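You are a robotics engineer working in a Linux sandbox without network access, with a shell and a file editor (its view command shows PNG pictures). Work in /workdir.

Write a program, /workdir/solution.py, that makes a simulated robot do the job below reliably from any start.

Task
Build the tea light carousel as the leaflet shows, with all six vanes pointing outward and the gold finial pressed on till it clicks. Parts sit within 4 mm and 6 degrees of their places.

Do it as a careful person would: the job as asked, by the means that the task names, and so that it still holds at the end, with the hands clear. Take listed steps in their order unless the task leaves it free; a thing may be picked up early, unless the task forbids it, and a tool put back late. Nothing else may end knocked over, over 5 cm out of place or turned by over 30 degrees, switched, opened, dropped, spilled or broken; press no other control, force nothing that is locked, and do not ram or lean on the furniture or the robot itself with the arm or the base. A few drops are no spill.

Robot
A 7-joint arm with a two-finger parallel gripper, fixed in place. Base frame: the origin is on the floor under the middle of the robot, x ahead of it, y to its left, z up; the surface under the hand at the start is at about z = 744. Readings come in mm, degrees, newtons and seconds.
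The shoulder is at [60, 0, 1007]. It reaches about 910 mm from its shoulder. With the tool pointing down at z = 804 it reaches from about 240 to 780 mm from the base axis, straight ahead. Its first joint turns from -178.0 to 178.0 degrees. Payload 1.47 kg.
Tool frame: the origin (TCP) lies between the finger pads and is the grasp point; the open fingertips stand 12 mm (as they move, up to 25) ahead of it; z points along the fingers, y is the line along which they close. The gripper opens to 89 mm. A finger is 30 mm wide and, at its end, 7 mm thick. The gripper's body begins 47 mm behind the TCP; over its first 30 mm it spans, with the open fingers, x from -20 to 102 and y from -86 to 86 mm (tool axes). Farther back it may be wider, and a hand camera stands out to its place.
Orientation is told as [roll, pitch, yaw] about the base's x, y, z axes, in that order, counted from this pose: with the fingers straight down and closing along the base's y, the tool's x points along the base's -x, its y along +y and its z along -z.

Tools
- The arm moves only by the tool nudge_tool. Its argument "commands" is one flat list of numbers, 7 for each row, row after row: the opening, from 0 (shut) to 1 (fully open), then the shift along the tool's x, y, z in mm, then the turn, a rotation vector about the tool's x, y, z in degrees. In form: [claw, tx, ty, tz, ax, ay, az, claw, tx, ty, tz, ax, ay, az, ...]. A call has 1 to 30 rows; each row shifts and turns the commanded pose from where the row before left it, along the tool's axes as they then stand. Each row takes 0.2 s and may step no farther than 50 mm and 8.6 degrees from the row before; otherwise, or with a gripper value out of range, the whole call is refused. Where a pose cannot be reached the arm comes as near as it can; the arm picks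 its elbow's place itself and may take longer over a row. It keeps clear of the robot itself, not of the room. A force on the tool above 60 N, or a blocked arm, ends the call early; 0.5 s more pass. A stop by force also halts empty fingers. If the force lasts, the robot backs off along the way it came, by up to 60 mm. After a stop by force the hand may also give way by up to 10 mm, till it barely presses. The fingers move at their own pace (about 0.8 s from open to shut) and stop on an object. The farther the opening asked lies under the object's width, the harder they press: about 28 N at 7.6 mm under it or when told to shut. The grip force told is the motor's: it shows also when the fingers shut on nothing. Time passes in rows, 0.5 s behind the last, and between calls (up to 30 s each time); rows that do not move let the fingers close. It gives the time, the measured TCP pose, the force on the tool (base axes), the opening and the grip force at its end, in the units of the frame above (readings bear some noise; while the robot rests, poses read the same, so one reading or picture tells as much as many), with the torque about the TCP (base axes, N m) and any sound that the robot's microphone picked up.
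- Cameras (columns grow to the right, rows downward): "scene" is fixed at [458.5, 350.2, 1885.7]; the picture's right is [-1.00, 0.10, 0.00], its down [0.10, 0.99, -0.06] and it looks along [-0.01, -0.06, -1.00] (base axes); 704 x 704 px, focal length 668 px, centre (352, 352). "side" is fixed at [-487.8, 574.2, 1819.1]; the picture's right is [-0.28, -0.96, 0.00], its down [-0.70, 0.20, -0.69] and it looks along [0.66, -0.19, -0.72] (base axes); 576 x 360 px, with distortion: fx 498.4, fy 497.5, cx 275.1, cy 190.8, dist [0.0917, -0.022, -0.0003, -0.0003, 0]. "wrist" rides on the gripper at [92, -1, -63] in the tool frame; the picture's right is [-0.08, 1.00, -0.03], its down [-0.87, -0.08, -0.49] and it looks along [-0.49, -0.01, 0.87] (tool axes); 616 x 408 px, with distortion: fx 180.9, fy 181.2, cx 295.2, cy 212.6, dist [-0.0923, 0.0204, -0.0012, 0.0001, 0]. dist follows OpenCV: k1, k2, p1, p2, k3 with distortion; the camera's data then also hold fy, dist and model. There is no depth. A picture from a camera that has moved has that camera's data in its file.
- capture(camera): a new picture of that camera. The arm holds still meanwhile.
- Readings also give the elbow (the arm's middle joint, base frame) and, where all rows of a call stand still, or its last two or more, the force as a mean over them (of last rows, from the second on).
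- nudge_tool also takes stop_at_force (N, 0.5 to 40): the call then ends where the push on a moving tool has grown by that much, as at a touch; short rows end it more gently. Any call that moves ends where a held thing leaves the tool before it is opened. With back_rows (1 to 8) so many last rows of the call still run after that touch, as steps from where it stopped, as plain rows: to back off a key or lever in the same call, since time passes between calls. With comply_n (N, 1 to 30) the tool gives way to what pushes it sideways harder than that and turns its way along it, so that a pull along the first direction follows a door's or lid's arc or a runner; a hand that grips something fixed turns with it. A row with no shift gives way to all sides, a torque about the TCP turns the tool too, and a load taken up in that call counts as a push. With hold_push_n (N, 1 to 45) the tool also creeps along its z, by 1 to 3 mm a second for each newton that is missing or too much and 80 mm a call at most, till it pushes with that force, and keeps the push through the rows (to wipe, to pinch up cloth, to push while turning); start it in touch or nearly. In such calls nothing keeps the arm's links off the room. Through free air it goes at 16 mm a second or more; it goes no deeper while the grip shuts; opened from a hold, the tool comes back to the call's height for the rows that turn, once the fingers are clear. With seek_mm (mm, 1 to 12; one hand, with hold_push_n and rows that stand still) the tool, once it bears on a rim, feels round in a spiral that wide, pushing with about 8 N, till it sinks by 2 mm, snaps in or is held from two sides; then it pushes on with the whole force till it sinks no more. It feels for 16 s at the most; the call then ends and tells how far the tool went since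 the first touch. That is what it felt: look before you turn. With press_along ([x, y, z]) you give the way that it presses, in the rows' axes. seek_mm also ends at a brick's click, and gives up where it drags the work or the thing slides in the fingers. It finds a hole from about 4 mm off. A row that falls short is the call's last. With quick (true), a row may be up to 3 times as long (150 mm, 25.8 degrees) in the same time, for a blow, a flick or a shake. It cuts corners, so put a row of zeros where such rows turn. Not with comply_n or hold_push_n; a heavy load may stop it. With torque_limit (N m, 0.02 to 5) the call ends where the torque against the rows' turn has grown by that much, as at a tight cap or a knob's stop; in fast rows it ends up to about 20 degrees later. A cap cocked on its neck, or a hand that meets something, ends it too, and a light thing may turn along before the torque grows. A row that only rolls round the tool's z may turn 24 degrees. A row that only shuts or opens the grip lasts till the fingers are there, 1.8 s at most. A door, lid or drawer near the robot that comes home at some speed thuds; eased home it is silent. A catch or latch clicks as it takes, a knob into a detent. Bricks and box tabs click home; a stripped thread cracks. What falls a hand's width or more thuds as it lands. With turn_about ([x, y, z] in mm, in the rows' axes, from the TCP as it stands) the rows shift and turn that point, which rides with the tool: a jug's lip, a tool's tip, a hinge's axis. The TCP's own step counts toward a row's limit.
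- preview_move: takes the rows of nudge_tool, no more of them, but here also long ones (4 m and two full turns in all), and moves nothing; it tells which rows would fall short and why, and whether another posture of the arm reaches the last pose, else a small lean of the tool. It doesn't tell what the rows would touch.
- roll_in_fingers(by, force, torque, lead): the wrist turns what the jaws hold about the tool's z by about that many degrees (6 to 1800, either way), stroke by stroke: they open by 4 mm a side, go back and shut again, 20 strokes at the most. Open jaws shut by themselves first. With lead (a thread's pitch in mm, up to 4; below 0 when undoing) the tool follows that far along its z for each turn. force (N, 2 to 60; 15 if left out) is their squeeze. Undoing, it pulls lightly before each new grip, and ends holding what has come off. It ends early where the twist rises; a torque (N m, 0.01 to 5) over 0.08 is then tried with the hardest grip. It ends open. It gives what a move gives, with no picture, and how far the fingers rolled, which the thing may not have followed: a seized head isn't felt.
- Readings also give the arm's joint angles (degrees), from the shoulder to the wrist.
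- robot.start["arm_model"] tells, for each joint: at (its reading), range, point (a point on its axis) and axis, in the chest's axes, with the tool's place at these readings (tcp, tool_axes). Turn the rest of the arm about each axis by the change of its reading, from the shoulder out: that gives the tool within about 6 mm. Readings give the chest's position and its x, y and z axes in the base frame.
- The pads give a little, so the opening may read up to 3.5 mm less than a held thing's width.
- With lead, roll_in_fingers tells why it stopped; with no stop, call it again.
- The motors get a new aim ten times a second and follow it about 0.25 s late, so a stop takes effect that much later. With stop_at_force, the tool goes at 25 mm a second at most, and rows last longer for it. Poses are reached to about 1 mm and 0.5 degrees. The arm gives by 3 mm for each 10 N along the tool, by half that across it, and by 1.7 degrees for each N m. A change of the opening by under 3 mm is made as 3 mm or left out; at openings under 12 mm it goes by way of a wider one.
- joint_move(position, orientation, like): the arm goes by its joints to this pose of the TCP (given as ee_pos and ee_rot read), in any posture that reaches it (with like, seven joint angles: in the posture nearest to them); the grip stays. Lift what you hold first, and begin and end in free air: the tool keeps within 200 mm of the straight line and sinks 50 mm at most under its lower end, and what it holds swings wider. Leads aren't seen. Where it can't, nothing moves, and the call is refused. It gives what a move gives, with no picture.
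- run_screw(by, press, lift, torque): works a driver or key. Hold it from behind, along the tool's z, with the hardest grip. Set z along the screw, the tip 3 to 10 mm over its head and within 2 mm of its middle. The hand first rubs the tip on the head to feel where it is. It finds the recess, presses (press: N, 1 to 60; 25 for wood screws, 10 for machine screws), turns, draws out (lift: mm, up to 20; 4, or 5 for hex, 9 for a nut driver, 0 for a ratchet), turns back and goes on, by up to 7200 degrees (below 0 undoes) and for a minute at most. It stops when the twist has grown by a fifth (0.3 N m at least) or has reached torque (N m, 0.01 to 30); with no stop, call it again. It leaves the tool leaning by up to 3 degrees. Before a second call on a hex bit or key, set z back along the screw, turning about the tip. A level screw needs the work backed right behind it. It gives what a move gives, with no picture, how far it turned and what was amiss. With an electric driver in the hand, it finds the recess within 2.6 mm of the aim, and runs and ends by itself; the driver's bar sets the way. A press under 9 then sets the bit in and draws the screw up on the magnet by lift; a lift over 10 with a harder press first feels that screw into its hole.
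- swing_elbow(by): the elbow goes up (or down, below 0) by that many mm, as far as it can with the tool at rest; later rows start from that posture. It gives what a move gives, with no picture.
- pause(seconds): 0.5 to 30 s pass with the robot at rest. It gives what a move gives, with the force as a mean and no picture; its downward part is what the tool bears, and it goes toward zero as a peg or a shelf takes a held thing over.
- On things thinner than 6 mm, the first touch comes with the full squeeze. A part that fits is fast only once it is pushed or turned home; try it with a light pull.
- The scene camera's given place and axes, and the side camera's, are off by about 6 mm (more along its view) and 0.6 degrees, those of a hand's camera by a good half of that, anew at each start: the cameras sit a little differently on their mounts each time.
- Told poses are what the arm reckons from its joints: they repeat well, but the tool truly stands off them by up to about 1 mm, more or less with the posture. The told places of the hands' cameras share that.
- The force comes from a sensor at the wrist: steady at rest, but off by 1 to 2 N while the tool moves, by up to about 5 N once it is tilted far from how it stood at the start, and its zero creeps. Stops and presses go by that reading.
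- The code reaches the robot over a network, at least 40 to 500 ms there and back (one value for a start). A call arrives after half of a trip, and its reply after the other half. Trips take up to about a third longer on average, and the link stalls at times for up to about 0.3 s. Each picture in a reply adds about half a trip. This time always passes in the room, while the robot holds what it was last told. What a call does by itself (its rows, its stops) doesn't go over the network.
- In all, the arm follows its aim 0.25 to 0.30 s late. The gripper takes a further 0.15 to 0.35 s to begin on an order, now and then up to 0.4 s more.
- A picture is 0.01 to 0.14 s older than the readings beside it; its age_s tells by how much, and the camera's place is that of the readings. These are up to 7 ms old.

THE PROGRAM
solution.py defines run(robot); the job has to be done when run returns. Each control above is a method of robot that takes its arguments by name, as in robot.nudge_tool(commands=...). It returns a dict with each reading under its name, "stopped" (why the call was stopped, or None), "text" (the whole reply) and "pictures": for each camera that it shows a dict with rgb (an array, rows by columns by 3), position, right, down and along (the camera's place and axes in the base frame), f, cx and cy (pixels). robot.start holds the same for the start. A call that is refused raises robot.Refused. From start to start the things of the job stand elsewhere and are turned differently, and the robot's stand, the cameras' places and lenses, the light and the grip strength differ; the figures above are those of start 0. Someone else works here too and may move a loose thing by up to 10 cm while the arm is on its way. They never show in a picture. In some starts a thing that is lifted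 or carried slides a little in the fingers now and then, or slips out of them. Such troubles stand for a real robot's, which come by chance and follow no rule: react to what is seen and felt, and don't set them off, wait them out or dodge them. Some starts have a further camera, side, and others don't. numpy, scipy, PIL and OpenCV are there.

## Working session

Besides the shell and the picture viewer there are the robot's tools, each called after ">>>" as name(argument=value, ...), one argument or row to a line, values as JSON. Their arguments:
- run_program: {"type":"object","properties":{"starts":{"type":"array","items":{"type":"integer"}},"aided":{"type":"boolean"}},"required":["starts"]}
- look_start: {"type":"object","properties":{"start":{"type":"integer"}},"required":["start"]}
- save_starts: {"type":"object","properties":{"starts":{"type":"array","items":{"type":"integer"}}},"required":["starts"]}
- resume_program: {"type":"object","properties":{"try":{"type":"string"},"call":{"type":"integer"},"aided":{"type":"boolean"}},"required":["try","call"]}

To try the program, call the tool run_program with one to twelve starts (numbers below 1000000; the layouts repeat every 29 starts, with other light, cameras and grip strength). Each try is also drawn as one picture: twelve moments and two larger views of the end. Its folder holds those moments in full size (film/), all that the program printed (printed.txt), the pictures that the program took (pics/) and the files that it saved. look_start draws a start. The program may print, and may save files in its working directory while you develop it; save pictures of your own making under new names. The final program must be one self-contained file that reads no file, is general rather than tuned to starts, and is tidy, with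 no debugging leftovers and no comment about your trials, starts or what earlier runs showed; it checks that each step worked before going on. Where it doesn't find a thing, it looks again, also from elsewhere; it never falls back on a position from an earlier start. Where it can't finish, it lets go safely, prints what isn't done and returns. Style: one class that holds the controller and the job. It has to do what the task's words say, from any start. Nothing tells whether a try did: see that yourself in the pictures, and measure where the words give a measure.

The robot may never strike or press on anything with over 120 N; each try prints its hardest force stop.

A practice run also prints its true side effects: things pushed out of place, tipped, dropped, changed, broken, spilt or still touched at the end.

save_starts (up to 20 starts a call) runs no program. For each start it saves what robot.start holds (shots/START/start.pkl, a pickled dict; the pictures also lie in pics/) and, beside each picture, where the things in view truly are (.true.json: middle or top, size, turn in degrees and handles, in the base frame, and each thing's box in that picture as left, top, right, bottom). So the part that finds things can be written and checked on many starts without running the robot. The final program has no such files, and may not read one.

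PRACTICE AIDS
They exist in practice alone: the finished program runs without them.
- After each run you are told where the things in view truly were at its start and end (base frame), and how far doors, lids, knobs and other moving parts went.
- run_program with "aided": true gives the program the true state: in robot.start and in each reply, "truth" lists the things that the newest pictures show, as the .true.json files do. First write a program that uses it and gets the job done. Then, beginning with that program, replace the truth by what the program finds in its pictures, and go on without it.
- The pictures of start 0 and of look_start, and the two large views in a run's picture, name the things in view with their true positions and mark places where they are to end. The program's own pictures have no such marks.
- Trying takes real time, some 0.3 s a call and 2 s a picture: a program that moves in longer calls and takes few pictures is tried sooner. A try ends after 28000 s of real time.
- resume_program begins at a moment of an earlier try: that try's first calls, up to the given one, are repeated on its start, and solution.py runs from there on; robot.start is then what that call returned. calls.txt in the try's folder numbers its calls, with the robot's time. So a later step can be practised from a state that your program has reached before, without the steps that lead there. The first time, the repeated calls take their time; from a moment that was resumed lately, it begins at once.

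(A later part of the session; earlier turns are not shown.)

```bash
cd /workdir && cat dev/job1.py dev/job2.py
```

```text
def above(pose, height):
    """A tool pose drawn back as nearly upward as its pads can slide off a thing."""
    return pose.shifted(height * unit(UP - pose.R[2, 1] * pose.R[:, 1]))


def apart(a, b):
    """Distance and angle between two poses."""
    return np.linalg.norm(a.p - b.p), np.linalg.norm(turn_of(a.R.T @ b.R))


def between(a, b, shift, angle=8.0):
    """Poses on the straight way from a to b, at most so far apart; the last one is b."""
    distance, swing = np.linalg.norm(b.p - a.p), turn_of(a.R.T @ b.R)
    count = int(np.ceil(max(1, distance / shift, np.linalg.norm(swing) / angle)))
    return [Pose(a.p + (b.p - a.p) * k / count, a.R @ turn(swing * k / count)) for k in range(1, count + 1)]


class Carousel:
    """The controller and the job."""

    def __init__(self, robot):
        self.robot, self.arm = robot, Arm(robot.start)
        self.note(robot.start)
        self.aim, self.opening = self.tool, FULL_OPENING
        self.camera = self.tool.inv() @ View(robot.start["pictures"]["wrist"]).pose
        self.mounts = {"wrist": Pose(), "scene": Pose()}
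        self.scale, self.level = 0.97, 744.0
        self.kinds = make_kinds(self.scale)
        self.things, self.table = [], None
        self.held = self.in_hand = self.grasp = None
        self.calibrated = self.clicked = False

    # ---- Moving ----

    def note(self, reply):
        R = Rotation.from_euler("xyz", reply["ee_rot"], degrees=True).as_matrix() @ FINGERS_DOWN
        self.reply, self.tool = reply, Pose(reply["ee_pos"], R)
        self.joints, self.width = np.array(reply["joint angles"], float), reply["gripper_width"]

    def follow(self, path, **options):
        """Takes the tool through poses, a row for each. Tells whether it got to the last."""
        for first in range(0, len(path), 30):
            rows = []
            for pose in path[first:first + 30]:
                step = self.aim.inv() @ pose
                rows += [np.clip(self.opening / FULL_OPENING, 0, 1), *step.p, *turn_of(step.R)]
                self.aim = pose
            self.note(self.robot.nudge_tool(commands=[float(v) for v in rows], **options))
            distance, angle = apart(self.aim, self.tool)
            if self.reply["stopped"] or distance > 6 or angle > 3:
                self.aim = self.tool
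                return False
        return True

    def rest(self, rows=2):
        self.follow([self.aim] * rows)

    def glide(self, *waypoints, pace=45.0):
        """Moves through free air and comes to rest."""
        if all(max(apart(self.aim, waypoint)) < 0.05 for waypoint in waypoints):
            return
        path = [self.aim]
        for waypoint in waypoints:
            path += between(path[-1], waypoint, pace)
        arrived = self.follow(path[1:] + path[-1:] * 2)
        self.check_hold()
        if not arrived:
            raise Trouble(f"the arm did not get through ({self.reply['stopped'] or 'out of reach'})")
        self.aim = self.aim.twisted(0.4 * np.r_[self.tool.p - self.aim.p, turn_of(self.tool.R @ self.aim.R.T)])

    def feel(self, *legs, force=4.0):
        """Moves along (pose, mm per row) legs until the tool touches. Tells whether the way was free."""
        path = [self.aim]
        for pose, pace in legs:
            path += between(path[-1], pose, pace)
        free = self.follow(path[1:], stop_at_force=force)
        self.check_hold()
        return free

    def set_fingers(self, opening):
        self.opening = opening
        self.rest(1)

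    def check_hold(self):
        if self.held and (self.reply["grip_force"] < 2 or self.width < min(self.grasp.width - 6, 0.5 * self.grasp.width)):
            lost, self.held = self.held, None
            self.things.remove(lost)
            raise Trouble(f"the {lost.name} left the fingers")

    def travel(self, goal):
        """Goes up, across at the lowest height that is clear, and down to the goal."""
        (posture,), (awkward,) = self.arm.solve(goal.p, goal.R)
        opening = max(self.width, self.opening)

        def clear(leg, least):
            return all(self.gaps(pose, q, opening, laden=True).min() >= least for pose, q in leg)

        def no_worse(leg):
            gap = self.gaps(*leg[0], opening, laden=True).min()
            return clear(leg, min(gap - 0.5, 0.4 * gap, 5))

        for height in (0, 110, 150, 190, 230, 270, 310, 370, 440, 510) if np.isfinite(awkward) else ():
            up, down = self.rise(self.aim, self.joints, height), self.rise(goal, posture, height)
            across = self.sweep(up[-1][1], down[-1][1])
            if clear(across, 20) and no_worse(up) and no_worse(down):
                self.glide(*[pose for pose, _ in up[1:] + across[2::2]])
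                self.raise_elbow()
                return self.glide(*[pose for pose, _ in down[-2:0:-1]], goal)
        raise Trouble("no clear way was found")

    def raise_elbow(self):
        """Brings the arm back toward the posture that the plans reckon with."""
        planned = self.arm.solve(self.tool.p, self.tool.R)[0][0]
        elbows = self.arm.forward([self.joints, planned])[0][:, 3]
        if np.linalg.norm(elbows[1] - elbows[0]) > 50 and elbows[1, 2] > elbows[0, 2] + 3:
            self.note(self.robot.swing_elbow(by=150))

    def sweep(self, start, end):
        """An odd number of tool poses and postures while all joints turn evenly."""
        tips = self.arm.forward(np.linspace(start, end, 9))
        shift = np.linalg.norm(np.diff(tips[0][:, -1], axis=0), axis=1).max()
        angle = np.linalg.norm(turn_of(tips[2][1:] @ tips[2][:-1].transpose(0, 2, 1)), axis=1).max()
        postures = np.linspace(start, end, 2 * int(8 * max(shift / 42, angle / 7.5)) + 3)
        points, _, axes = self.arm.forward(postures)
        return [(Pose(p, R), q) for p, R, q in zip(points[:, -1], axes, postures)]

    def rise(self, pose, posture, height):
        """Tool poses and postures on the way up to a height over the table, drawn in where the reach ends."""
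        lift = max(0, self.level + height - pose.p[2])
        tops = [pose.raised(by) for by in np.linspace(0, lift, 1 + int(np.ceil(lift / 40)))]
        postures = self.arm.solve([top.p for top in tops], [top.R for top in tops], posture)[0]
        points, _, axes = self.arm.forward(postures)
        return list(zip([pose] + [Pose(p, R) for p, R in zip(points[1:, -1], axes[1:])], postures))

    # ---- Room ----

    def all(self, name):
        return [thing for thing in self.things if thing.name == name]

    def loose(self, name):
        return [thing for thing in self.all(name) if thing.bearer is None]

    def the(self, name):
        if not self.all(name):
            raise Trouble(f"the {name} was not found")
        return self.all(name)[0]

    @lru_cache(maxsize=None)
    def hand_points(self, opening):
        """Points on the gripper and its camera, each with a margin."""
        housing = self.camera([0, 0, -15])
        surface = skin(gripper_shape(opening).solids)
        bracket = np.linspace([30, 0, -125], housing, 9)
        margins = np.clip((tip_ahead(opening) - 20 - surface[:, 2]) / 15, 0, 2.5)
        return np.vstack([surface, bracket, housing]), np.r_[margins, np.full(9, 11), 25]

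    def gaps(self, tool, posture, opening, ignore=None, laden=False):
        """How near the robot comes to the table and to each thing, up to 25 mm."""
        points, margins = self.hand_points(round(opening))
        centres, radii = self.arm.balls(posture)
        points, margins = np.vstack([tool(points), centres]), np.r_[margins, radii]
        if laden and self.held:
            load = (tool @ self.in_hand)(self.held.kind.shape.edges[::5, 0])
            points, margins = np.vstack([points, load]), np.r_[margins, np.zeros(len(load))]
        heights = points[:, 2] - margins - self.level
        points, margins = points[heights < 290], margins[heights < 290]
        return np.array([min(heights.min(), 25)] + [thing.distance(points, margins, 25) for thing in self.things
                                                    if thing is not ignore and thing is not self.held])

    def choose(self, options, ignore=None, lift=65.0, least=1.0, further=None):
        """The cost and index of the best of some (tool pose, opening, cost) options, by posture and free room."""
        count = len(options)
        poses = [pose for pose, _, _ in options]
        poses += [above(pose, lift) for pose in poses]
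        postures, awkward = self.arm.solve([pose.p for pose in poses], [pose.R for pose in poses])
        bounds = np.maximum(awkward[:count], awkward[count:]) + [cost for _, _, cost in options]
        keep, scored = 40 if further else 1, []
        for index in np.argsort(bounds):
            if not np.isfinite(bounds[index]) or len(scored) >= keep and bounds[index] >= scored[keep - 1][0]:
                break
            gaps = self.gaps(poses[index], postures[index], options[index][1], ignore)
            if gaps.min() >= least and lift:
                gaps = np.minimum(gaps, self.gaps(poses[count + index], postures[count + index], options[index][1], ignore))
            if gaps.min() >= least:
                scored = sorted(scored + [(bounds[index] + (8 / gaps - 8 / 25).sum(), index)])
        if further:
            totals = ((cost + further(index), index) for cost, index in scored)
            scored = sorted(islice((total for total in totals if np.isfinite(total[0])), 25))
        return scored[0] if scored else (np.inf, None)

    # ---- Seeing ----

    def look(self, camera="wrist"):
        view = View(self.robot.capture(camera=camera)["pictures"][camera])
        if camera == "wrist":
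            self.tool = view.pose @ self.camera.inv()
        view = view.moved(view.pose @ self.mounts[camera])
        view.robot = [(gripper_shape(round(self.width)), self.tool)]
        return view

    def blockers(self, thing, tool=None):
        """What may hide a thing."""
        near = [(other.kind.shape, other.pose) for other in self.things
                if other is not thing and other is not self.held
                and np.linalg.norm(other.middle - thing.middle) < other.kind.shape.radius + thing.kind.shape.radius + 120]
        return near

    def hidden_by_robot(self, view, posture):
        points, _, axes = self.arm.forward(posture)
        centres, radii = self.arm.balls(posture)
        gripper = Pose(points[0, -1], axes[0])([[0, 0, -50], self.camera.p])
        return view.balls_mask(np.vstack([centres, gripper]), np.r_[radii + 15, 95, 45])

    def parking_places(self):
        """Folded poses to either side, first the one that hides less of the table from the scene camera."""
        view = View(self.robot.start["pictures"]["scene"])
        table = view.table_mask()
        ahead = azimuth_of(view.on_level([np.argwhere(table).mean(0)[::-1]], self.level)[0] - self.arm.shoulder)
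        places = []
        for azimuth in np.clip([ahead - 80, ahead + 80], -95, 95):
            pose = Pose(self.arm.shoulder + 260 * toward(azimuth) + 90 * UP, hand(azimuth))
            posture = self.arm.solve(pose.p, pose.R)[0][0]
            places.append(((table & self.hidden_by_robot(view, posture)).sum(), pose))
        return [pose for _, pose in sorted(places, key=lambda scored: scored[0])]

    def viewpoint(self, point, distance, azimuth, lean):
        """A clear pose, near the one asked for, from which the wrist camera looks at a point."""
        options = []
        for turned, leaned, farther in product((0, -20, 20, -45, 45), (0, -12, 12), (0, 40, 90, 150)):
            R = hand(azimuth + turned, lean + leaned)
            pose = Pose(point - R @ self.camera([0, 0, distance + farther]), R)
            options.append((pose, self.opening, abs(turned) / 30 + abs(leaned) / 15 + farther / 50))
        index = self.choose(options, lift=0, least=25)[1]
        return None if index is None else options[index][0]

    def overviews(self):
        """Pictures of the table, each with the mask of what the robot hides, from one place after another."""
        for pose in self.parking_places():
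            self.travel(pose)
            view = self.look("scene")
            rim = cv2.convexHull(cv2.findNonZero(view.table_mask().astype(np.uint8)))[:, 0]
            self.table = view.on_level(rim, self.level)[:, :2].astype(np.float32)
            yield view, self.hidden_by_robot(view, self.joints)
        for azimuth, radius in product(range(-100, 101, 40), (380, 640)):
            point = (self.arm.shoulder + radius * toward(azimuth)) * [1, 1, 0] + self.level * UP
            pose = self.viewpoint(point, 380, azimuth, -25) if self.inside_table(point) > -50 else None
            if pose:
                self.travel(pose)
                view = self.look()
                yield view, view.covered_by(*view.robot[0], 3)

    def inside_table(self, point):
        return cv2.pointPolygonTest(self.table, (float(point[0]), float(point[1])), True)

    def survey(self, wanted=None):
        """Finds all loose things afresh."""
        found = [thing for thing in self.things if thing.bearer or thing is self.held or thing.name == "base"]
        for count, (view, hidden) in enumerate(self.overviews()):
            if count == 0 and self.all("base"):
                self.track_base(view)
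            self.read_table(view, hidden, found)
            self.things = found
            if all(len(self.all(name)) == self.kinds[name].count for name in wanted or self.kinds):
                break

    def track_base(self, view):
        base = self.the("base")
        score, pose = view.slide(base.kind, base.pose, view.paints["red"], 130)
        if score > 0.3 and apart(pose, base.pose)[0] > 8:
            base.move_to(view.best_turn(base.kind, pose, ()))
            base.seen_close = False

    def read_table(self, view, hidden, found):
        """Adds the things that a picture shows to those found."""
        free, table = ~hidden, view.table_mask()
        for thing in found:
            if thing.name != "rack":
                free &= ~view.covered_by(thing.kind.shape, thing.pose, 2)
        for kind in self.kinds.values():
            missing, searching = kind.count - sum(thing.name == kind.name for thing in found), True
            while missing and searching:
                searching = False
                paint = view.paints[kind.paint] * (True if kind.name in ("leaflet", "spindle") else table)
                for pose in self.candidates(view, kind, paint * free, found):
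                    enough = 0.2 if kind.name == "spindle" and pose.R[2, 2] > 0.9 else 0.45
                    if missing and view.slide(kind, pose, paint * free, 3)[0] > enough:
                        reaches = (5, 4, 3, 2, 1.5) if kind.name == "leaflet" else (2, 1.5, 1)
                        pose = fit([view], kind.shape, pose, [3, 3, 0.01, 0.01, 0.01, 3], reaches=reaches).pose
                        found.append(Thing(kind, pose))
                        if kind.name not in ("rack", "block"):
                            free &= ~view.covered_by(kind.shape, pose, 2)
                        missing, searching = missing - 1, True

    def candidates(self, view, kind, likeness, found):
        """Likely poses for a kind of thing, the best first."""
        scored = []
        for score, pose in view.search(kind, likeness, self.level):
            if kind.name == "vane" and pose.R[2, 2] > 0.99:
                score += 0.15 if self.over_rack(pose, found) else -1
            if score > 0.4 and not (kind.name == "spindle" and pose.R[2, 2] > 0.9):
                scored.append((score - 0.1 * (abs(pose.R[2, 2] - kind.rests[0].R[2, 2]) > 0.5), pose))
        if kind.name == "spindle":
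            scored += [(2, thing.pose @ kind.rests[0]) for thing in found if thing.name == "block"]
        return [pose for _, pose in sorted(scored, key=lambda each: -each[0])]

    @staticmethod
    def over_rack(pose, things):
        return any((np.abs(thing.pose.inv()(pose.p)[:2]) < [150, 14]).all() for thing in things if thing.name == "rack")

    def sight_base(self, view, guess):
        """The base's pose from one picture alone: first by its red patch, then by all its edges."""
        kind, blockers = self.kinds["base"], self.blockers(self.the("base"))
        disc = Shape(kind.shape.solids[:1], creases=False)
        pose = view.slide(kind, guess, view.paints["red"], 50)[1]
        pose = fit([view.painted("red")], disc, pose, [9, 9, 9, 0.3, 0.3, 0.01], blockers, reaches=(12, 9, 7, 5, 3, 2)).pose
        pose = view.best_turn(kind, pose, blockers)
        starts = [pose.shifted(share * (pose.p - view.at) + drop * view.R[:, 1]) for share in (-0.03, -0.015, 0, 0.015)
                  for drop in (-2, 0)]
        return max((fit([view], kind.shape, start, [9, 9, 9, 3, 3, 3], blockers) for start in starts),
                   key=lambda result: result.support)

    def sight_fingers(self, views):
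        """Where the finger pads seem to be in pictures that are told in the tool frame."""
        solids = gripper_shape(self.width).solids
        pads = Shape([solid for solid in solids if solid.paint == "pad"], creases=False)
        for view in views:
            view.robot = [(Shape([solid for solid in solids if solid.paint != "pad"]), Pose())]
        starts = [Pose(self.camera.R @ [right, down, 0]) for right, down in product((-5, 0, 5), repeat=2)]
        return max((fit(views, pads, start, [5, 5, 5, 0.5, 0.5, 0.5], reaches=(6, 4, 3, 2, 1.5, 1)) for start in starts),
                   key=lambda result: result.support)

    def calibrate(self):
        """Looks at the base from all round, for the wrist camera's mount, the kit's size and the table's height."""
        base, sights, views = self.the("base"), [], []
        outward = azimuth_of(base.pose.p - self.arm.shoulder)
        for turned, lean, distance in ((-135, 20, 220), (-75, -10, 330), (-25, 20, 210), (0, -25, 240), (50, 0, 360),
                                       (90, 25, 220), (140, -5, 230)):
            pose = self.viewpoint(base.middle, distance, outward + turned, lean)
            if pose:
                self.travel(pose)
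                view = self.look()
                views.append(view.within(self.tool))
                sight = self.sight_base(view, base.pose)
                if sight.support > 0.4:
                    sights.append((view.pose, sight))
        if len(sights) < 4:
            raise Trouble("the base was not seen well enough")
        first, fingers = sights[0][1].pose, self.sight_fingers(views)

        def unpack(x):
            return Pose(x[:3], turn(x[3:6])), Pose(first.p + x[6:9], rz(azimuth_of(first.R[:, 0]) + x[9])), 1 + x[10] / 100

        def miss(expected, sight):
            quarters = np.round(azimuth_of((expected.R.T @ sight.pose.R)[:, 0]) / 90)
            twist = np.r_[expected.p - sight.pose.p, turn_of(expected.R @ rz(90 * quarters) @ sight.pose.R.T)]
            spread = sight.covariance + np.diag([0.3, 0.3, 0.3, 0.08, 0.08, 0.08]) ** 2
            return np.linalg.solve(np.linalg.cholesky(spread), twist)

        def misses(x):
            mount, pose, growth = unpack(x)
            out = [x[:6] / [4, 4, 5, 0.4, 0.4, 0.4]]
            for camera, sight in sights:
                seen = (camera @ mount).inv() @ pose
                out.append(miss(camera @ Pose(seen.p / growth, seen.R), sight))
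            return np.concatenate(out)

        result = least_squares(misses, least_squares(misses, np.zeros(11)).x, loss="cauchy", f_scale=2.5)
        if (np.abs(result.fun[6:]).reshape(-1, 6).max(1) < 5).sum() < 4:
            raise Trouble("the sights of the base do not agree")
        self.mounts["wrist"], pose, growth = unpack(result.x)
        self.scale *= growth
        self.kinds = make_kinds(self.scale)
        for thing in self.things:
            thing.kind = self.kinds[thing.name]
            if thing is not base:
                thing.move_to(thing.pose.shifted(pose.p - base.pose.p))
        base.move_to(pose)
        base.seen_close, self.level = True, pose.p[2]
        self.travel(self.parking_places()[0])
        view = self.look("scene")
        seen = view.slide(base.kind, pose, view.paints["red"], 40)[1]
        seen = fit([view], base.kind.shape, seen, [20, 20, 20, 0.01, 0.01, 1], self.blockers(base)).pose
        self.mounts["scene"] = self.mounts["scene"] @ view.pose.inv() @ pose @ seen.inv() @ view.pose

    def recognise(self, thing, view, reach=30):
        """Finds a loose thing in a close picture, near where it was seen. Tells whether it is there."""
        kind, blockers = thing.kind, self.blockers(thing)
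        groups = [[thing.pose]]
        if not thing.bearer and (thing.name == "vane" or thing.pose.R[2, 2] < 0.9 and thing.name in ROUND):
            heading = azimuth_of(thing.pose.R[:, 0 if thing.name == "vane" else 2])
            rests = [rest for rest in kind.rests if rest.R[2, 2] < 0.99 or thing.name == "vane" and self.over_rack(thing.pose, self.things)]
            groups = [[Pose([*thing.middle[:2], self.level], rz(heading + turned)) @ rest.shifted(-rest(kind.shape.middle) * [1, 1, 0])
                       for turned in range(-12, 13, 3)] for rest in rests]
        likeness = np.where(view.covered_by(*view.robot[0], 1), np.float32(0.3), view.paints[kind.paint])
        starts = [max((view.slide(kind, pose, likeness, reach) for pose in group), key=lambda scored: scored[0])[1]
                  for group in groups]
        best = 0.0, None
        for pose in starts + [thing.pose]:
            if thing.name in ROUND and kind.period:
                pose = view.best_turn(kind, fit([view], kind.shape, pose, SLIDING, blockers).pose, blockers)
            result = fit([view], kind.shape, pose, SLIDING, blockers)
            score = result.support + 0.3 * view.slide(kind, result.pose, likeness, 0)[0]
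            best = max(best, (score, result.pose), key=lambda scored: scored[0])
        if best[0] > 0.5:
            thing.move_to(best[1])
            thing.seen_close = True
        self.score = best[0]
        return best[0] > 0.5

    def recognise_neighbours(self, thing, view):
        for other in self.things:
            near = np.linalg.norm(other.middle - thing.middle) < other.kind.shape.radius + 110
            if near and not other.seen_close and other.name != "leaflet" and view.shows(other.pose(other.kind.shape.corners)).mean() > 0.7:
                self.recognise(other, view, reach=12)

    def measure_in_hand(self, view):
        """Updates how the held part sits in the fingers. Tells whether it has slid."""
        view, shape = view.within(self.tool), self.held.kind.shape
        steady = fit([view], shape, self.in_hand, [0.4, 1, 0.4, 1, 0.7, 1])
        starts = [Pose([0, 0, slid], ry(tipped)) @ self.in_hand for slid in (0, 2.5, 5) for tipped in (-6, 0, 6)]
        free = max((fit([view], shape, start, [4, 2, 4, 4, 6, 4], reaches=(4, 3, 2, 1.5, 1, 1)) for start in starts),
                   key=lambda result: result.support)
        slid = free.support > steady.support + 0.1
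        self.in_hand = (free if slid else steady).pose
        if max(free.support, steady.support) < 0.25:
            raise Trouble(f"the {self.held.name} sits badly in the fingers")
        return slid

    def measure_bearer(self, bearer, views):
        """Updates the pose of a built-in part that takes the next one."""
        kind, blockers, pose = bearer.kind, self.blockers(bearer), bearer.pose
        if kind.period and len(views) == 1:
            pose = views[0].best_turn(kind, fit(views, kind.shape, pose, [2, 2, 1, 0.1, 0.1, 0.1], blockers).pose, blockers)
        tilt = 0.05 if bearer.name == "base" else 0.6
        result = fit(views, kind.shape, pose, [2, 2, 0.7, tilt, tilt, 3 if kind.period else 0.01], blockers)
        if result.support < 0.25:
            raise Trouble(f"the {bearer.name} is not where it was")
        bearer.move_to(result.pose)
```

```bash
cd /workdir && cat dev/job3.py dev/dbg.py dev/mk.py
```

```text
    # ---- Planning ----

    @cached_property
    def grasps_of_vanes(self):
        return vane_grasps(self.kinds["vane"].shape)

    def grasps(self, name, pose):
        return self.grasps_of_vanes if name == "vane" else round_grasps(name, self.scale, pose.R[2, 2] < 0.7)

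    def seat_pose(self, name, slot):
        seat = STEPS[name]
        turned = Pose(R=rz(360 * slot / self.kinds[name].count))
        return self.the(seat.bearer).pose @ turned @ Pose(self.scale * np.array([seat.orbit, 0, seat.height]))

    def free_slots(self, name):
        return sorted(set(range(self.kinds[name].count)) - {thing.slot for thing in self.all(name)})

    @staticmethod
    def spins(name, grasp):
        """The grasp, turned about the part's axis in all the ways that come to the same."""
        return [grasp._replace(pose=Pose(R=rz(a)) @ grasp.pose) for a in range(0, 360, 15 if name in ROUND else 360)]

    def plan_placing(self, name, grasp, least=1.0):
        """The cost, slot and tool pose of the best way to seat a part held by that grasp.

        Far slots go first, while there is room, and no peg of the turntable is left on the far side."""
        ways, options = [], []
        for slot, spun in product(self.free_slots(name), self.spins(name, grasp)):
            seat = self.seat_pose(name, slot)
            pose, outward = seat.raised(grasp.short) @ spun.pose, unit(seat.p - self.arm.shoulder)
            cost = -(seat.p - self.the(STEPS[name].bearer).pose.p) @ (outward * [1, 1, 0]) / 10
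            if name == "turntable":
                cost = (wrap(azimuth_of((pose @ grasp.pose.inv()).R[:, 0]) - azimuth_of(outward) - 45, 90) / 12) ** 2
            ways.append((slot, pose))
            options.append((pose, grasp.width + RELEASE, cost))
        cost, index = self.choose(options, lift=STEPS[name].depth * self.scale + 40, least=least)
        return (cost, *ways[index]) if index is not None else (cost, None, None)

    def plan_picking(self, thing, for_seating=True):
        """The cost and the grasp of the best way to pick a thing up, so that it can also be seated if asked."""
        grasps = [grasp for grasp in self.grasps(thing.name, thing.pose) if grasp.firm or not for_seating]
        ways = [(number, spun) for number, grasp in enumerate(grasps) for spun in self.spins(thing.name, grasp)]
        poses = [thing.pose @ grasp.pose for _, grasp in ways]
        costs = [grasp.cost + apart(pose, self.tool)[1] / 300 for pose, (_, grasp) in zip(poses, ways)]

        @lru_cache(maxsize=None)
        def placing(number):
            return self.plan_placing(thing.name, grasps[number])[0] if for_seating else 0

        cost, index = self.choose([(pose, grasp.opening, cost) for pose, (_, grasp), cost in zip(poses, ways, costs)],
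                                  thing, further=lambda index: placing(ways[index][0]))
        return cost, None if index is None else ways[index][1]

    # ---- Handling ----

    def approach(self, thing, for_seating):
        """Brings the open fingers over a thing. Gives the grasp, whether it allows seating, and the last picture."""
        view = None
        for _ in range(3):
            for direct in (True, False) if for_seating else (False,):
                grasp = self.plan_picking(thing, direct)[1]
                if grasp:
                    break
            if grasp:
                over, self.opening = above(thing.pose @ grasp.pose, 65), grasp.opening
                distance, angle = apart(over, self.tool)
                if view and distance < 20 and angle < 8:
                    break
            else:
                over = self.viewpoint(thing.middle, 190, azimuth_of(thing.middle - self.arm.shoulder), -35)
                if view or not over:
                    raise Trouble(f"the {thing.name} cannot be reached")
            self.travel(over)
            view = self.look()
            if not self.recognise(thing, view):
                raise Trouble(f"the {thing.name} is not where it was seen")
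            self.recognise_neighbours(thing, view)
        return grasp, direct, view

    def grip(self, thing, grasp, view):
        """Comes down on a thing, looks once more and shuts the fingers on it."""
        self.glide(above(thing.pose @ grasp.pose, 65), above(thing.pose @ grasp.pose, 20), pace=15)
        tilt = 2.5 if thing.name == "vane" else 0.7 if thing.name == "spindle" else 0.1
        result = fit([view, self.look()], thing.kind.shape, thing.pose, [2, 2, 0.8, tilt, tilt, 2], self.blockers(thing))
        if result.support < 0.25:
            raise Trouble(f"the {thing.name} is not where it was seen")
        thing.move_to(result.pose)
        pose = thing.pose @ grasp.pose
        if not self.feel((above(pose, 16), 4), (above(pose, 4), 4), (pose, 1.5)):
            if apart(pose, self.tool)[0] > 3.5:
                raise Trouble(f"the fingers met something on their way to the {thing.name}")
        self.set_fingers(grasp.width - 4.5 if thing.name == "tea light" else 0)
        if not -7 < self.width - grasp.width < 3.5 or self.reply["grip_force"] < 3:
            self.set_fingers(grasp.opening)
            raise Trouble(f"the fingers missed the {thing.name}")

    def pick(self, thing):
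        """Picks a thing up. Tells whether the grasp is one with which it can be seated."""
        grasp, direct, view = self.approach(thing, True)
        self.grip(thing, grasp, view)
        self.held, self.grasp, self.in_hand = thing, grasp, self.tool.inv() @ thing.pose
        if thing.name == "spindle" and thing.pose.R[2, 2] > 0.9:
            self.feel((self.aim.shifted((SPINDLE_FOOT + 3) * thing.pose.R[:, 2]), 4), force=15)
        self.glide(self.aim.raised(45), pace=6)
        return direct

    def let_go(self, opening, rise):
        self.held = None
        self.set_fingers(opening)
        self.glide(above(self.aim, 15), above(self.aim, rise), pace=12)

    def carrying(self, target, like):
        """The tool pose that brings the held part to a target; a round part stays turned as in the pose like."""
        if self.held.name in ROUND:
            R = target.R.T @ like.R @ self.in_hand.R
            target = target @ Pose(R=rz(azimuth_of([R[0, 0] + R[1, 1], R[1, 0] - R[0, 1]])))
        return target @ self.in_hand.inv()

    def place(self):
        """Seats the held part and checks that it sits there."""
        thing, seat = self.held, STEPS[self.held.name]
        bearer, depth = self.the(seat.bearer), seat.depth * self.scale
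        self.measure_in_hand(self.look())
        held_as = self.grasp._replace(pose=self.in_hand.inv(), short=self.grasp.short + 1)
        _, slot, planned = self.plan_placing(thing.name, held_as, least=0.1)
        if planned is None:
            raise Trouble(f"there is no room to seat the {thing.name} as it is held")

        def over(height, aside=(0, 0)):
            target = self.seat_pose(thing.name, slot) @ Pose(height * UP)
            return self.carrying(target.shifted(rz(azimuth_of(planned.R[:, 0])) @ [*aside, 0]), planned)

        self.travel(over(depth + 40))
        for asides in SEARCH:
            views = []
            for height in (40, 20, 5):
                self.glide(over(depth + height), pace=12)
                views.append(self.look())
                self.measure_in_hand(views[-1])
                views[-1].robot.append((thing.kind.shape, self.tool @ self.in_hand))
                self.measure_bearer(bearer, views)
            if any(self.insert(partial(over, aside=aside), depth) for aside in asides):
                break
        else:
            raise Trouble(f"the {thing.name} did not go in")
        seated, left = over(0) @ self.in_hand, (self.tool.p - over(0).p)[2]
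        self.let_go(self.grasp.width + RELEASE, depth + 40)
        self.check_seat(thing, seated, left)
        thing.bearer, thing.slot = bearer, slot
        bearer.riders.append(thing)

    def insert(self, over, depth):
        """Lowers the held part by feel, slowly at the mouth and at the bottom. Tells whether it went in."""
        end = self.grasp.short or -1
        legs = [(over(depth + 3), 1.5), (over(max(depth - 5, end)), 1.2)]
        if depth > end + 15:
            legs.append((over(end + 5), 5))
        self.feel(*legs, (over(end), 1.5))
        if (self.tool.p - over(0).p)[2] < max(0.62 * depth, min(depth - 10, 25), self.grasp.short + 2):
            return True
        self.glide(self.aim.raised(3), over(depth + 4), pace=8)
        return False

    def check_seat(self, thing, seated, left):
        """Looks whether a part that was let go so far above its seat now sits there."""
        view, blockers = self.look(), self.blockers(thing)
        result = max((fit([view], thing.kind.shape, seated.raised(height), [1, 1, 1.5, 1.5, 1.5, 3], blockers)
                      for height in np.arange(0, max(left, 0) + 2, 3)), key=lambda each: each.support)
        thing.move_to(result.pose)
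        off = seated.inv() @ result.pose
        self.report("  seat", result.support, off.p, turn_of(off.R))
        proud = 0.75 * STEPS["finial"].depth if thing.name == "finial" else 3.2
        if result.support < 0.3 or np.hypot(*off.p[:2]) > 3 or off.p[2] > proud or off.R[2, 2] < np.cos(np.radians(5.5)):
            raise Trouble(f"the {thing.name} does not sit in its place")

    def free_spots(self, radius):
        """Some roomy places on the table, in easy reach."""
        scored = []
        for azimuth, distance in product(range(-110, 111, 4), range(340, 601, 30)):
            spot = (self.arm.shoulder + distance * toward(azimuth)) * [1, 1, 0] + self.level * UP
            room = min(self.inside_table(spot) - 20, *(thing.distance(spot[None], np.zeros(1), radius + 70)
                                                       for thing in self.things if thing is not self.held))
            if room > radius + 12:
                scored.append((abs(distance - 480) / 6 + np.linalg.norm(spot - self.tool.p) / 25 - room, spot))
        spots = []
        for _, spot in sorted(scored, key=lambda each: each[0]):
            if all(np.linalg.norm(spot - other) > 60 for other in spots):
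                spots.append(spot)
        return spots[:5]

    def put_down(self):
        """Lays the held part on a free spot, turned so that it is easy to pick up firmly."""
        thing, kind = self.held, self.held.kind
        rests = kind.rests[1:] if thing.name == "spindle" else [rest for rest in kind.rests if rest.p[2] < 25]
        rest = max(rests, key=lambda each: each.R[2] @ thing.pose.R[2])
        firm = min((grasp for grasp in self.grasps(thing.name, rest) if grasp.firm), key=lambda grasp: grasp.cost)
        firm = min(self.spins(thing.name, firm), key=lambda grasp: (rest @ grasp.pose).R[2, 2])
        targets = [Pose(spot, rz(yaw)) @ rest.shifted(-rest(kind.shape.middle) * [1, 1, 0])
                   for spot in self.free_spots(kind.shape.radius) for yaw in range(0, 360, 15)]
        if not targets:
            raise Trouble(f"there is no room to put the {thing.name} down")
        later = self.arm.solve([(target @ firm.pose).p for target in targets], [target.R @ firm.pose.R for target in targets])[1]
        poses = [target @ self.in_hand.inv() for target in targets]
        index = self.choose([(pose.raised(3), self.grasp.opening, 2 * awkward + number / 100)
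                             for number, (pose, awkward) in enumerate(zip(poses, later))])[1]
        if index is None:
            raise Trouble(f"there is no room to put the {thing.name} down")
        pose = poses[index]
        self.travel(pose.raised(65))
        self.feel((pose.raised(8), 5), (pose, 1.5), force=3)
        thing.move_to(targets[index])
        self.let_go(self.grasp.opening, 65)

    def press_finial(self):
        """Presses the finial's ball with the shut fingertips until it clicks."""
        finial = self.the("finial")
        ball = finial.pose([0, 0, (FINIAL_TOP - 9.65) * self.scale])
        poses = [Pose(ball, hand(azimuth, lean)) @ Pose(-(tip_ahead(0) + 9.65 * self.scale) * UP)
                 for azimuth in range(0, 360, 15) for lean in (0, 8, -8)]
        index = self.choose([(pose, 0, apart(pose, self.tool)[1] / 200 + 200 * (1 + pose.R[2, 2])) for pose in poses], finial)[1]
        self.opening = 0
        self.travel(poses[index].raised(35))
        self.look()
        self.feel((poses[index].raised(5), 5), (poses[index].raised(-6), 1.2), force=3)
        for force in (8, 16, 24, 32, 39, 45):
            z = self.tool.p
            self.follow([self.aim] * 6, hold_push_n=force, press_along=(-UP @ self.aim.R).tolist())
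            self.aim = self.tool
            self.report("press", force, self.tool.p - z, self.reply["ft_force"], self.reply.get("sound"))
            if "click" in self.reply["text"]:
                print(self.reply["text"])
                self.clicked = True
                break
        self.glide(self.aim.raised(45), pace=15)
        self.look()

    def turn_bearer(self, name):
        """Turns the turntable or the hub by one of its riders, so that a free slot comes within reach."""
        bearer = self.the(STEPS[name].bearer)
        free = self.seat_pose(name, self.free_slots(name)[0]).p - bearer.pose.p
        angle = np.copysign(50, wrap(azimuth_of(free) - azimuth_of(bearer.pose.p - self.arm.shoulder)))
        rider = self.nearest([thing for thing in bearer.riders if thing.name == name])
        grasp, _, view = self.approach(rider, False)
        self.grip(rider, grasp, view)
        hold = bearer.pose.inv() @ self.aim
        self.follow([bearer.pose @ Pose(R=rz(a)) @ hold for a in np.linspace(0, angle, 20)], stop_at_force=8)
        bearer.move_to(self.aim @ hold.inv())
        self.let_go(grasp.width + RELEASE, 65)

    # ---- The job ----

    def nearest(self, things):
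        return min(things, key=lambda thing: np.linalg.norm(thing.middle - self.arm.shoulder))

    def within_reach(self, name):
        """Whether a free slot can be reached with one of the usual grasps."""
        grasps = sorted((grasp for grasp in self.grasps(name, Pose()) if grasp.firm), key=lambda grasp: grasp.cost)
        return any(np.isfinite(self.plan_placing(name, grasp)[0]) for grasp in grasps[:20])

    def build_in(self, name):
        """Brings one part of that name nearer to its place."""
        if not self.loose(name):
            raise Trouble(f"no loose {name} was found")
        if name in ("tree", "vane") and len(self.loose(name)) < len(self.all(name)) and not self.within_reach(name):
            self.turn_bearer(name)
        elif self.pick(self.nearest(self.loose(name))):
            self.place()
        else:
            self.put_down()

    def next_step(self):
        """The words for the first step that is not done, and its action."""
        if not self.calibrated:
            return "finding the base", self.prepare
        for name in STEPS:
            if self.free_slots(name):
                return f"{name} ({len(self.free_slots(name))} to go)", partial(self.build_in, name)
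            if name == "finial" and not self.clicked:
                return "pressing the finial on", self.press_finial
        return None

    def prepare(self):
        self.things = []
        self.survey(("leaflet", "base", "block", "spindle"))
        self.calibrate()
        self.calibrated = True
        self.survey()

    def recover(self):
        """Draws the hand back, puts down what it holds and looks at the table afresh."""
        with suppress(Trouble):
            self.feel((above(self.aim, 50), 5), force=12)
        if self.held:
            with suppress(Trouble):
                self.put_down()
        if self.calibrated:
            with suppress(Trouble):
                self.survey()

    def run(self):
        tries = Counter()
        while step := self.next_step():
            words, action = step
            tries[words] += 1
            if tries[words] > TRIES:
                print(f"Not done: {words} and the steps after it.")
                break
            try:
                action()
            except Trouble as trouble:
                print(f"{words}: {trouble}.")
                self.recover()
        self.opening = FULL_OPENING
        with suppress(Trouble):
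            self.travel(self.parking_places()[0])
import pickle, time, os, traceback
np.set_printoptions(suppress=True, precision=2, linewidth=200)
UPTO = None; TRIES = 4
def P(p): return None if p is None else (p.p, p.R)
def U(p): return None if p is None else Pose(*p)
class Counting:
    def __init__(s, r): s.r, s.n, s.start, s.Refused = r, 0, r.start, r.Refused
    def __getattr__(s, name):
        def f(**k):
            s.n += 1; d = getattr(s.r, name)(**k)
            if name == 'capture': s.pic = d['pictures'][k['camera']]
            else:
                snd = [l for l in d['text'].split('\n') if 'sound' in l or 'heard' in l or 'click' in l]
                if d['stopped'] or snd: print('  !', s.n, (d['stopped'] or '').replace('the force on the tool changed by as much as was asked', 'touch').split('; the commanded')[0], snd, d['ft_force'])
            return d
        return f
class Dbg(Carousel):
    log = []
    def report(s, *a): print(s.robot.n, '%.0fs' % s.reply['time'], *[round(float(x), 3 if abs(x - 0.96) < 0.05 else 2) if isinstance(x, float) else x for x in a])
    def state(s):
        T = s.things
        return dict(scale=s.scale, level=s.level, table=s.table, mounts={k: P(v) for k, v in s.mounts.items()}, camera=P(s.camera), aim=P(s.aim), opening=s.opening,
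            things=[(t.name, P(t.pose), t.seen_close, T.index(t.bearer) if t.bearer else None, t.slot) for t in T], in_hand=P(s.in_hand), held=T.index(s.held) if s.held else None,
            grasp=s.grasp and (P(s.grasp[0]), *s.grasp[1:]), tool=P(s.tool), width=s.width, joints=s.joints)
    def restore(s, d):
        s.scale, s.level, s.table, s.opening = d['scale'], d['level'], d['table'], d['opening']
        s.mounts = {k: U(v) for k, v in d['mounts'].items()}; s.camera, s.aim, s.in_hand = U(d['camera']), U(d['aim']), U(d['in_hand'])
        s.kinds = make_kinds(s.scale); s.things = [Thing(s.kinds[n], U(p)) for n, p, *_ in d['things']]
        for t, (_, _, c, b, sl) in zip(s.things, d['things']):
            t.seen_close, t.slot = c, sl
            if b is not None: t.bearer = s.things[b]; t.bearer.riders.append(t)
        s.held = None if d['held'] is None else s.things[d['held']]
        s.grasp = d['grasp'] and Grasp(U(d['grasp'][0]), *d['grasp'][1:])
        s.tool, s.width, s.joints = U(d['tool']), d['width'], d['joints']
    pending = None
    def flush(s):
        if s.pending:
            s.pending['after'] = s.state()
            with open('log.pkl', 'ab') as f: pickle.dump(s.pending, f)
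        s.pending = None
    def look(s, camera='wrist'):
        s.flush(); v = super().look(camera)
        s.pending = dict(n=s.robot.n, cam=camera, pic={k: x for k, x in s.robot.pic.items() if k != 'rgb'}, before=s.state(), by=traceback.extract_stack()[-2].name)
        return v
    def follow(s, path, **o):
        s.flush(); return super().follow(path, **o)
    def feel(s, *l, **o):
        r = super().feel(*l, **o); s.report('  feel', r, 'off', s.tool.p - l[-1][0].p, 'F', s.reply['ft_force']); return r
    def set_fingers(s, o):
        super().set_fingers(o); s.report('  fingers', float(o), s.width, s.reply['grip_force'], 'F', s.reply['ft_force'])
    def travel(s, goal):
        super().travel(goal); q = s.arm.solve(goal.p, goal.R)[0][0]
        if np.abs(s.joints - q)[3:].max() > 25: s.report('  travel', s.joints.round(), 'planned', q.round())
    def raise_elbow(s):
        q, n, t = s.joints, s.robot.n, s.tool; super().raise_elbow()
        pass
    def sight_fingers(s, *a):
        r = super().sight_fingers(*a); s.report('  fingers', r.support, -r.pose.p @ s.camera.R, turn_of(r.pose.R), np.sqrt(np.diag(r.covariance))); return r
    def recognise(s, t, v, **k):
        p = t.pose; r = super().recognise(t, v, **k)
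        if not k or not r: s.report('  recognise', t.name, k, r, float(s.score), t.pose.p.round(), t.pose.p - p.p, float(t.pose.R[2, 2]))
        return r
    def measure_in_hand(s, *a, **k):
        p = s.in_hand; r = super().measure_in_hand(*a, **k)
        if r or apart(p, s.in_hand)[0] > 0.5 or apart(p, s.in_hand)[1] > 1: s.report('  inhand', r, s.in_hand.p - p.p, turn_of(s.in_hand.R @ p.R.T), 'w', s.width)
        return r
    def measure_bearer(s, b, *a, **k):
        p = b.pose; r = super().measure_bearer(b, *a, **k)
        if apart(p, b.pose)[0] > 0.7 or apart(p, b.pose)[1] > 1: s.report('  bearer', b.pose.p - p.p, turn_of(b.pose.R @ p.R.T), 'tilt', b.pose.R[:2, 2] * 57.3)
        return r
    def plan_picking(s, t, *a, **k):
        t0 = time.process_time(); c, g = super().plan_picking(t, *a, **k)
        R = g and (t.pose @ g.pose).R
        s.report('  plan', *a, float(c), *(('az %.0f' % azimuth_of(R[:, 0]), 'z', R[:, 2], 'gc %.1f' % g.cost) if g else ()), 'cpu %.1f' % (time.process_time() - t0)); return c, g
    def calibrate(s):
        super().calibrate(); s.report('calibrated', s.scale, s.level, s.the('base').pose.p, azimuth_of(s.the('base').pose.R[:, 0]), *[np.r_[m.p, turn_of(m.R)] for m in s.mounts.values()])
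    def sight_base(s, *a):
        r = super().sight_base(*a); s.report('  sight', r.support, r.pose.p, turn_of(r.pose.R)); return r
    def build_in(s, name):
        s.report('=====', name)
        if name == UPTO: raise SystemExit
        return super().build_in(name)
    def survey(s, *a):
        super().survey(*a); s.report('survey', {k.name: k.count - len(s.all(k.name)) for k in s.kinds.values() if k.count != len(s.all(k.name))})
def run(robot):
    pickle.dump(dict(robot.start), open('start.pkl', 'wb')); j = Dbg(Counting(robot)); t0 = time.time()
    try: j.run()
    except (Exception, SystemExit): traceback.print_exc(limit=-3, file=__import__('sys').stdout)
    j.flush(); print('END', j.next_step() and j.next_step()[0], 'cpu', round(time.process_time()), 'real', round(time.time() - t0)); print(' \n' * 1500)
import sys
def rd(f): return open(f'/workdir/dev/{f}.py').read().rstrip('\n')+'\n'
def prod(): return '\n\n'.join(rd(f) for f in ['head','geom','shapes','kin','view','job1'])+rd('job2')+rd('job3')
if __name__=='__main__':
    extra='' if sys.argv[1:]==['final'] else '\n\n'+rd('dbg')+'\n'+'\n'.join(sys.argv[1:])+'\n'
    open('/workdir/solution.py','w').write(prod()+extra)
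```

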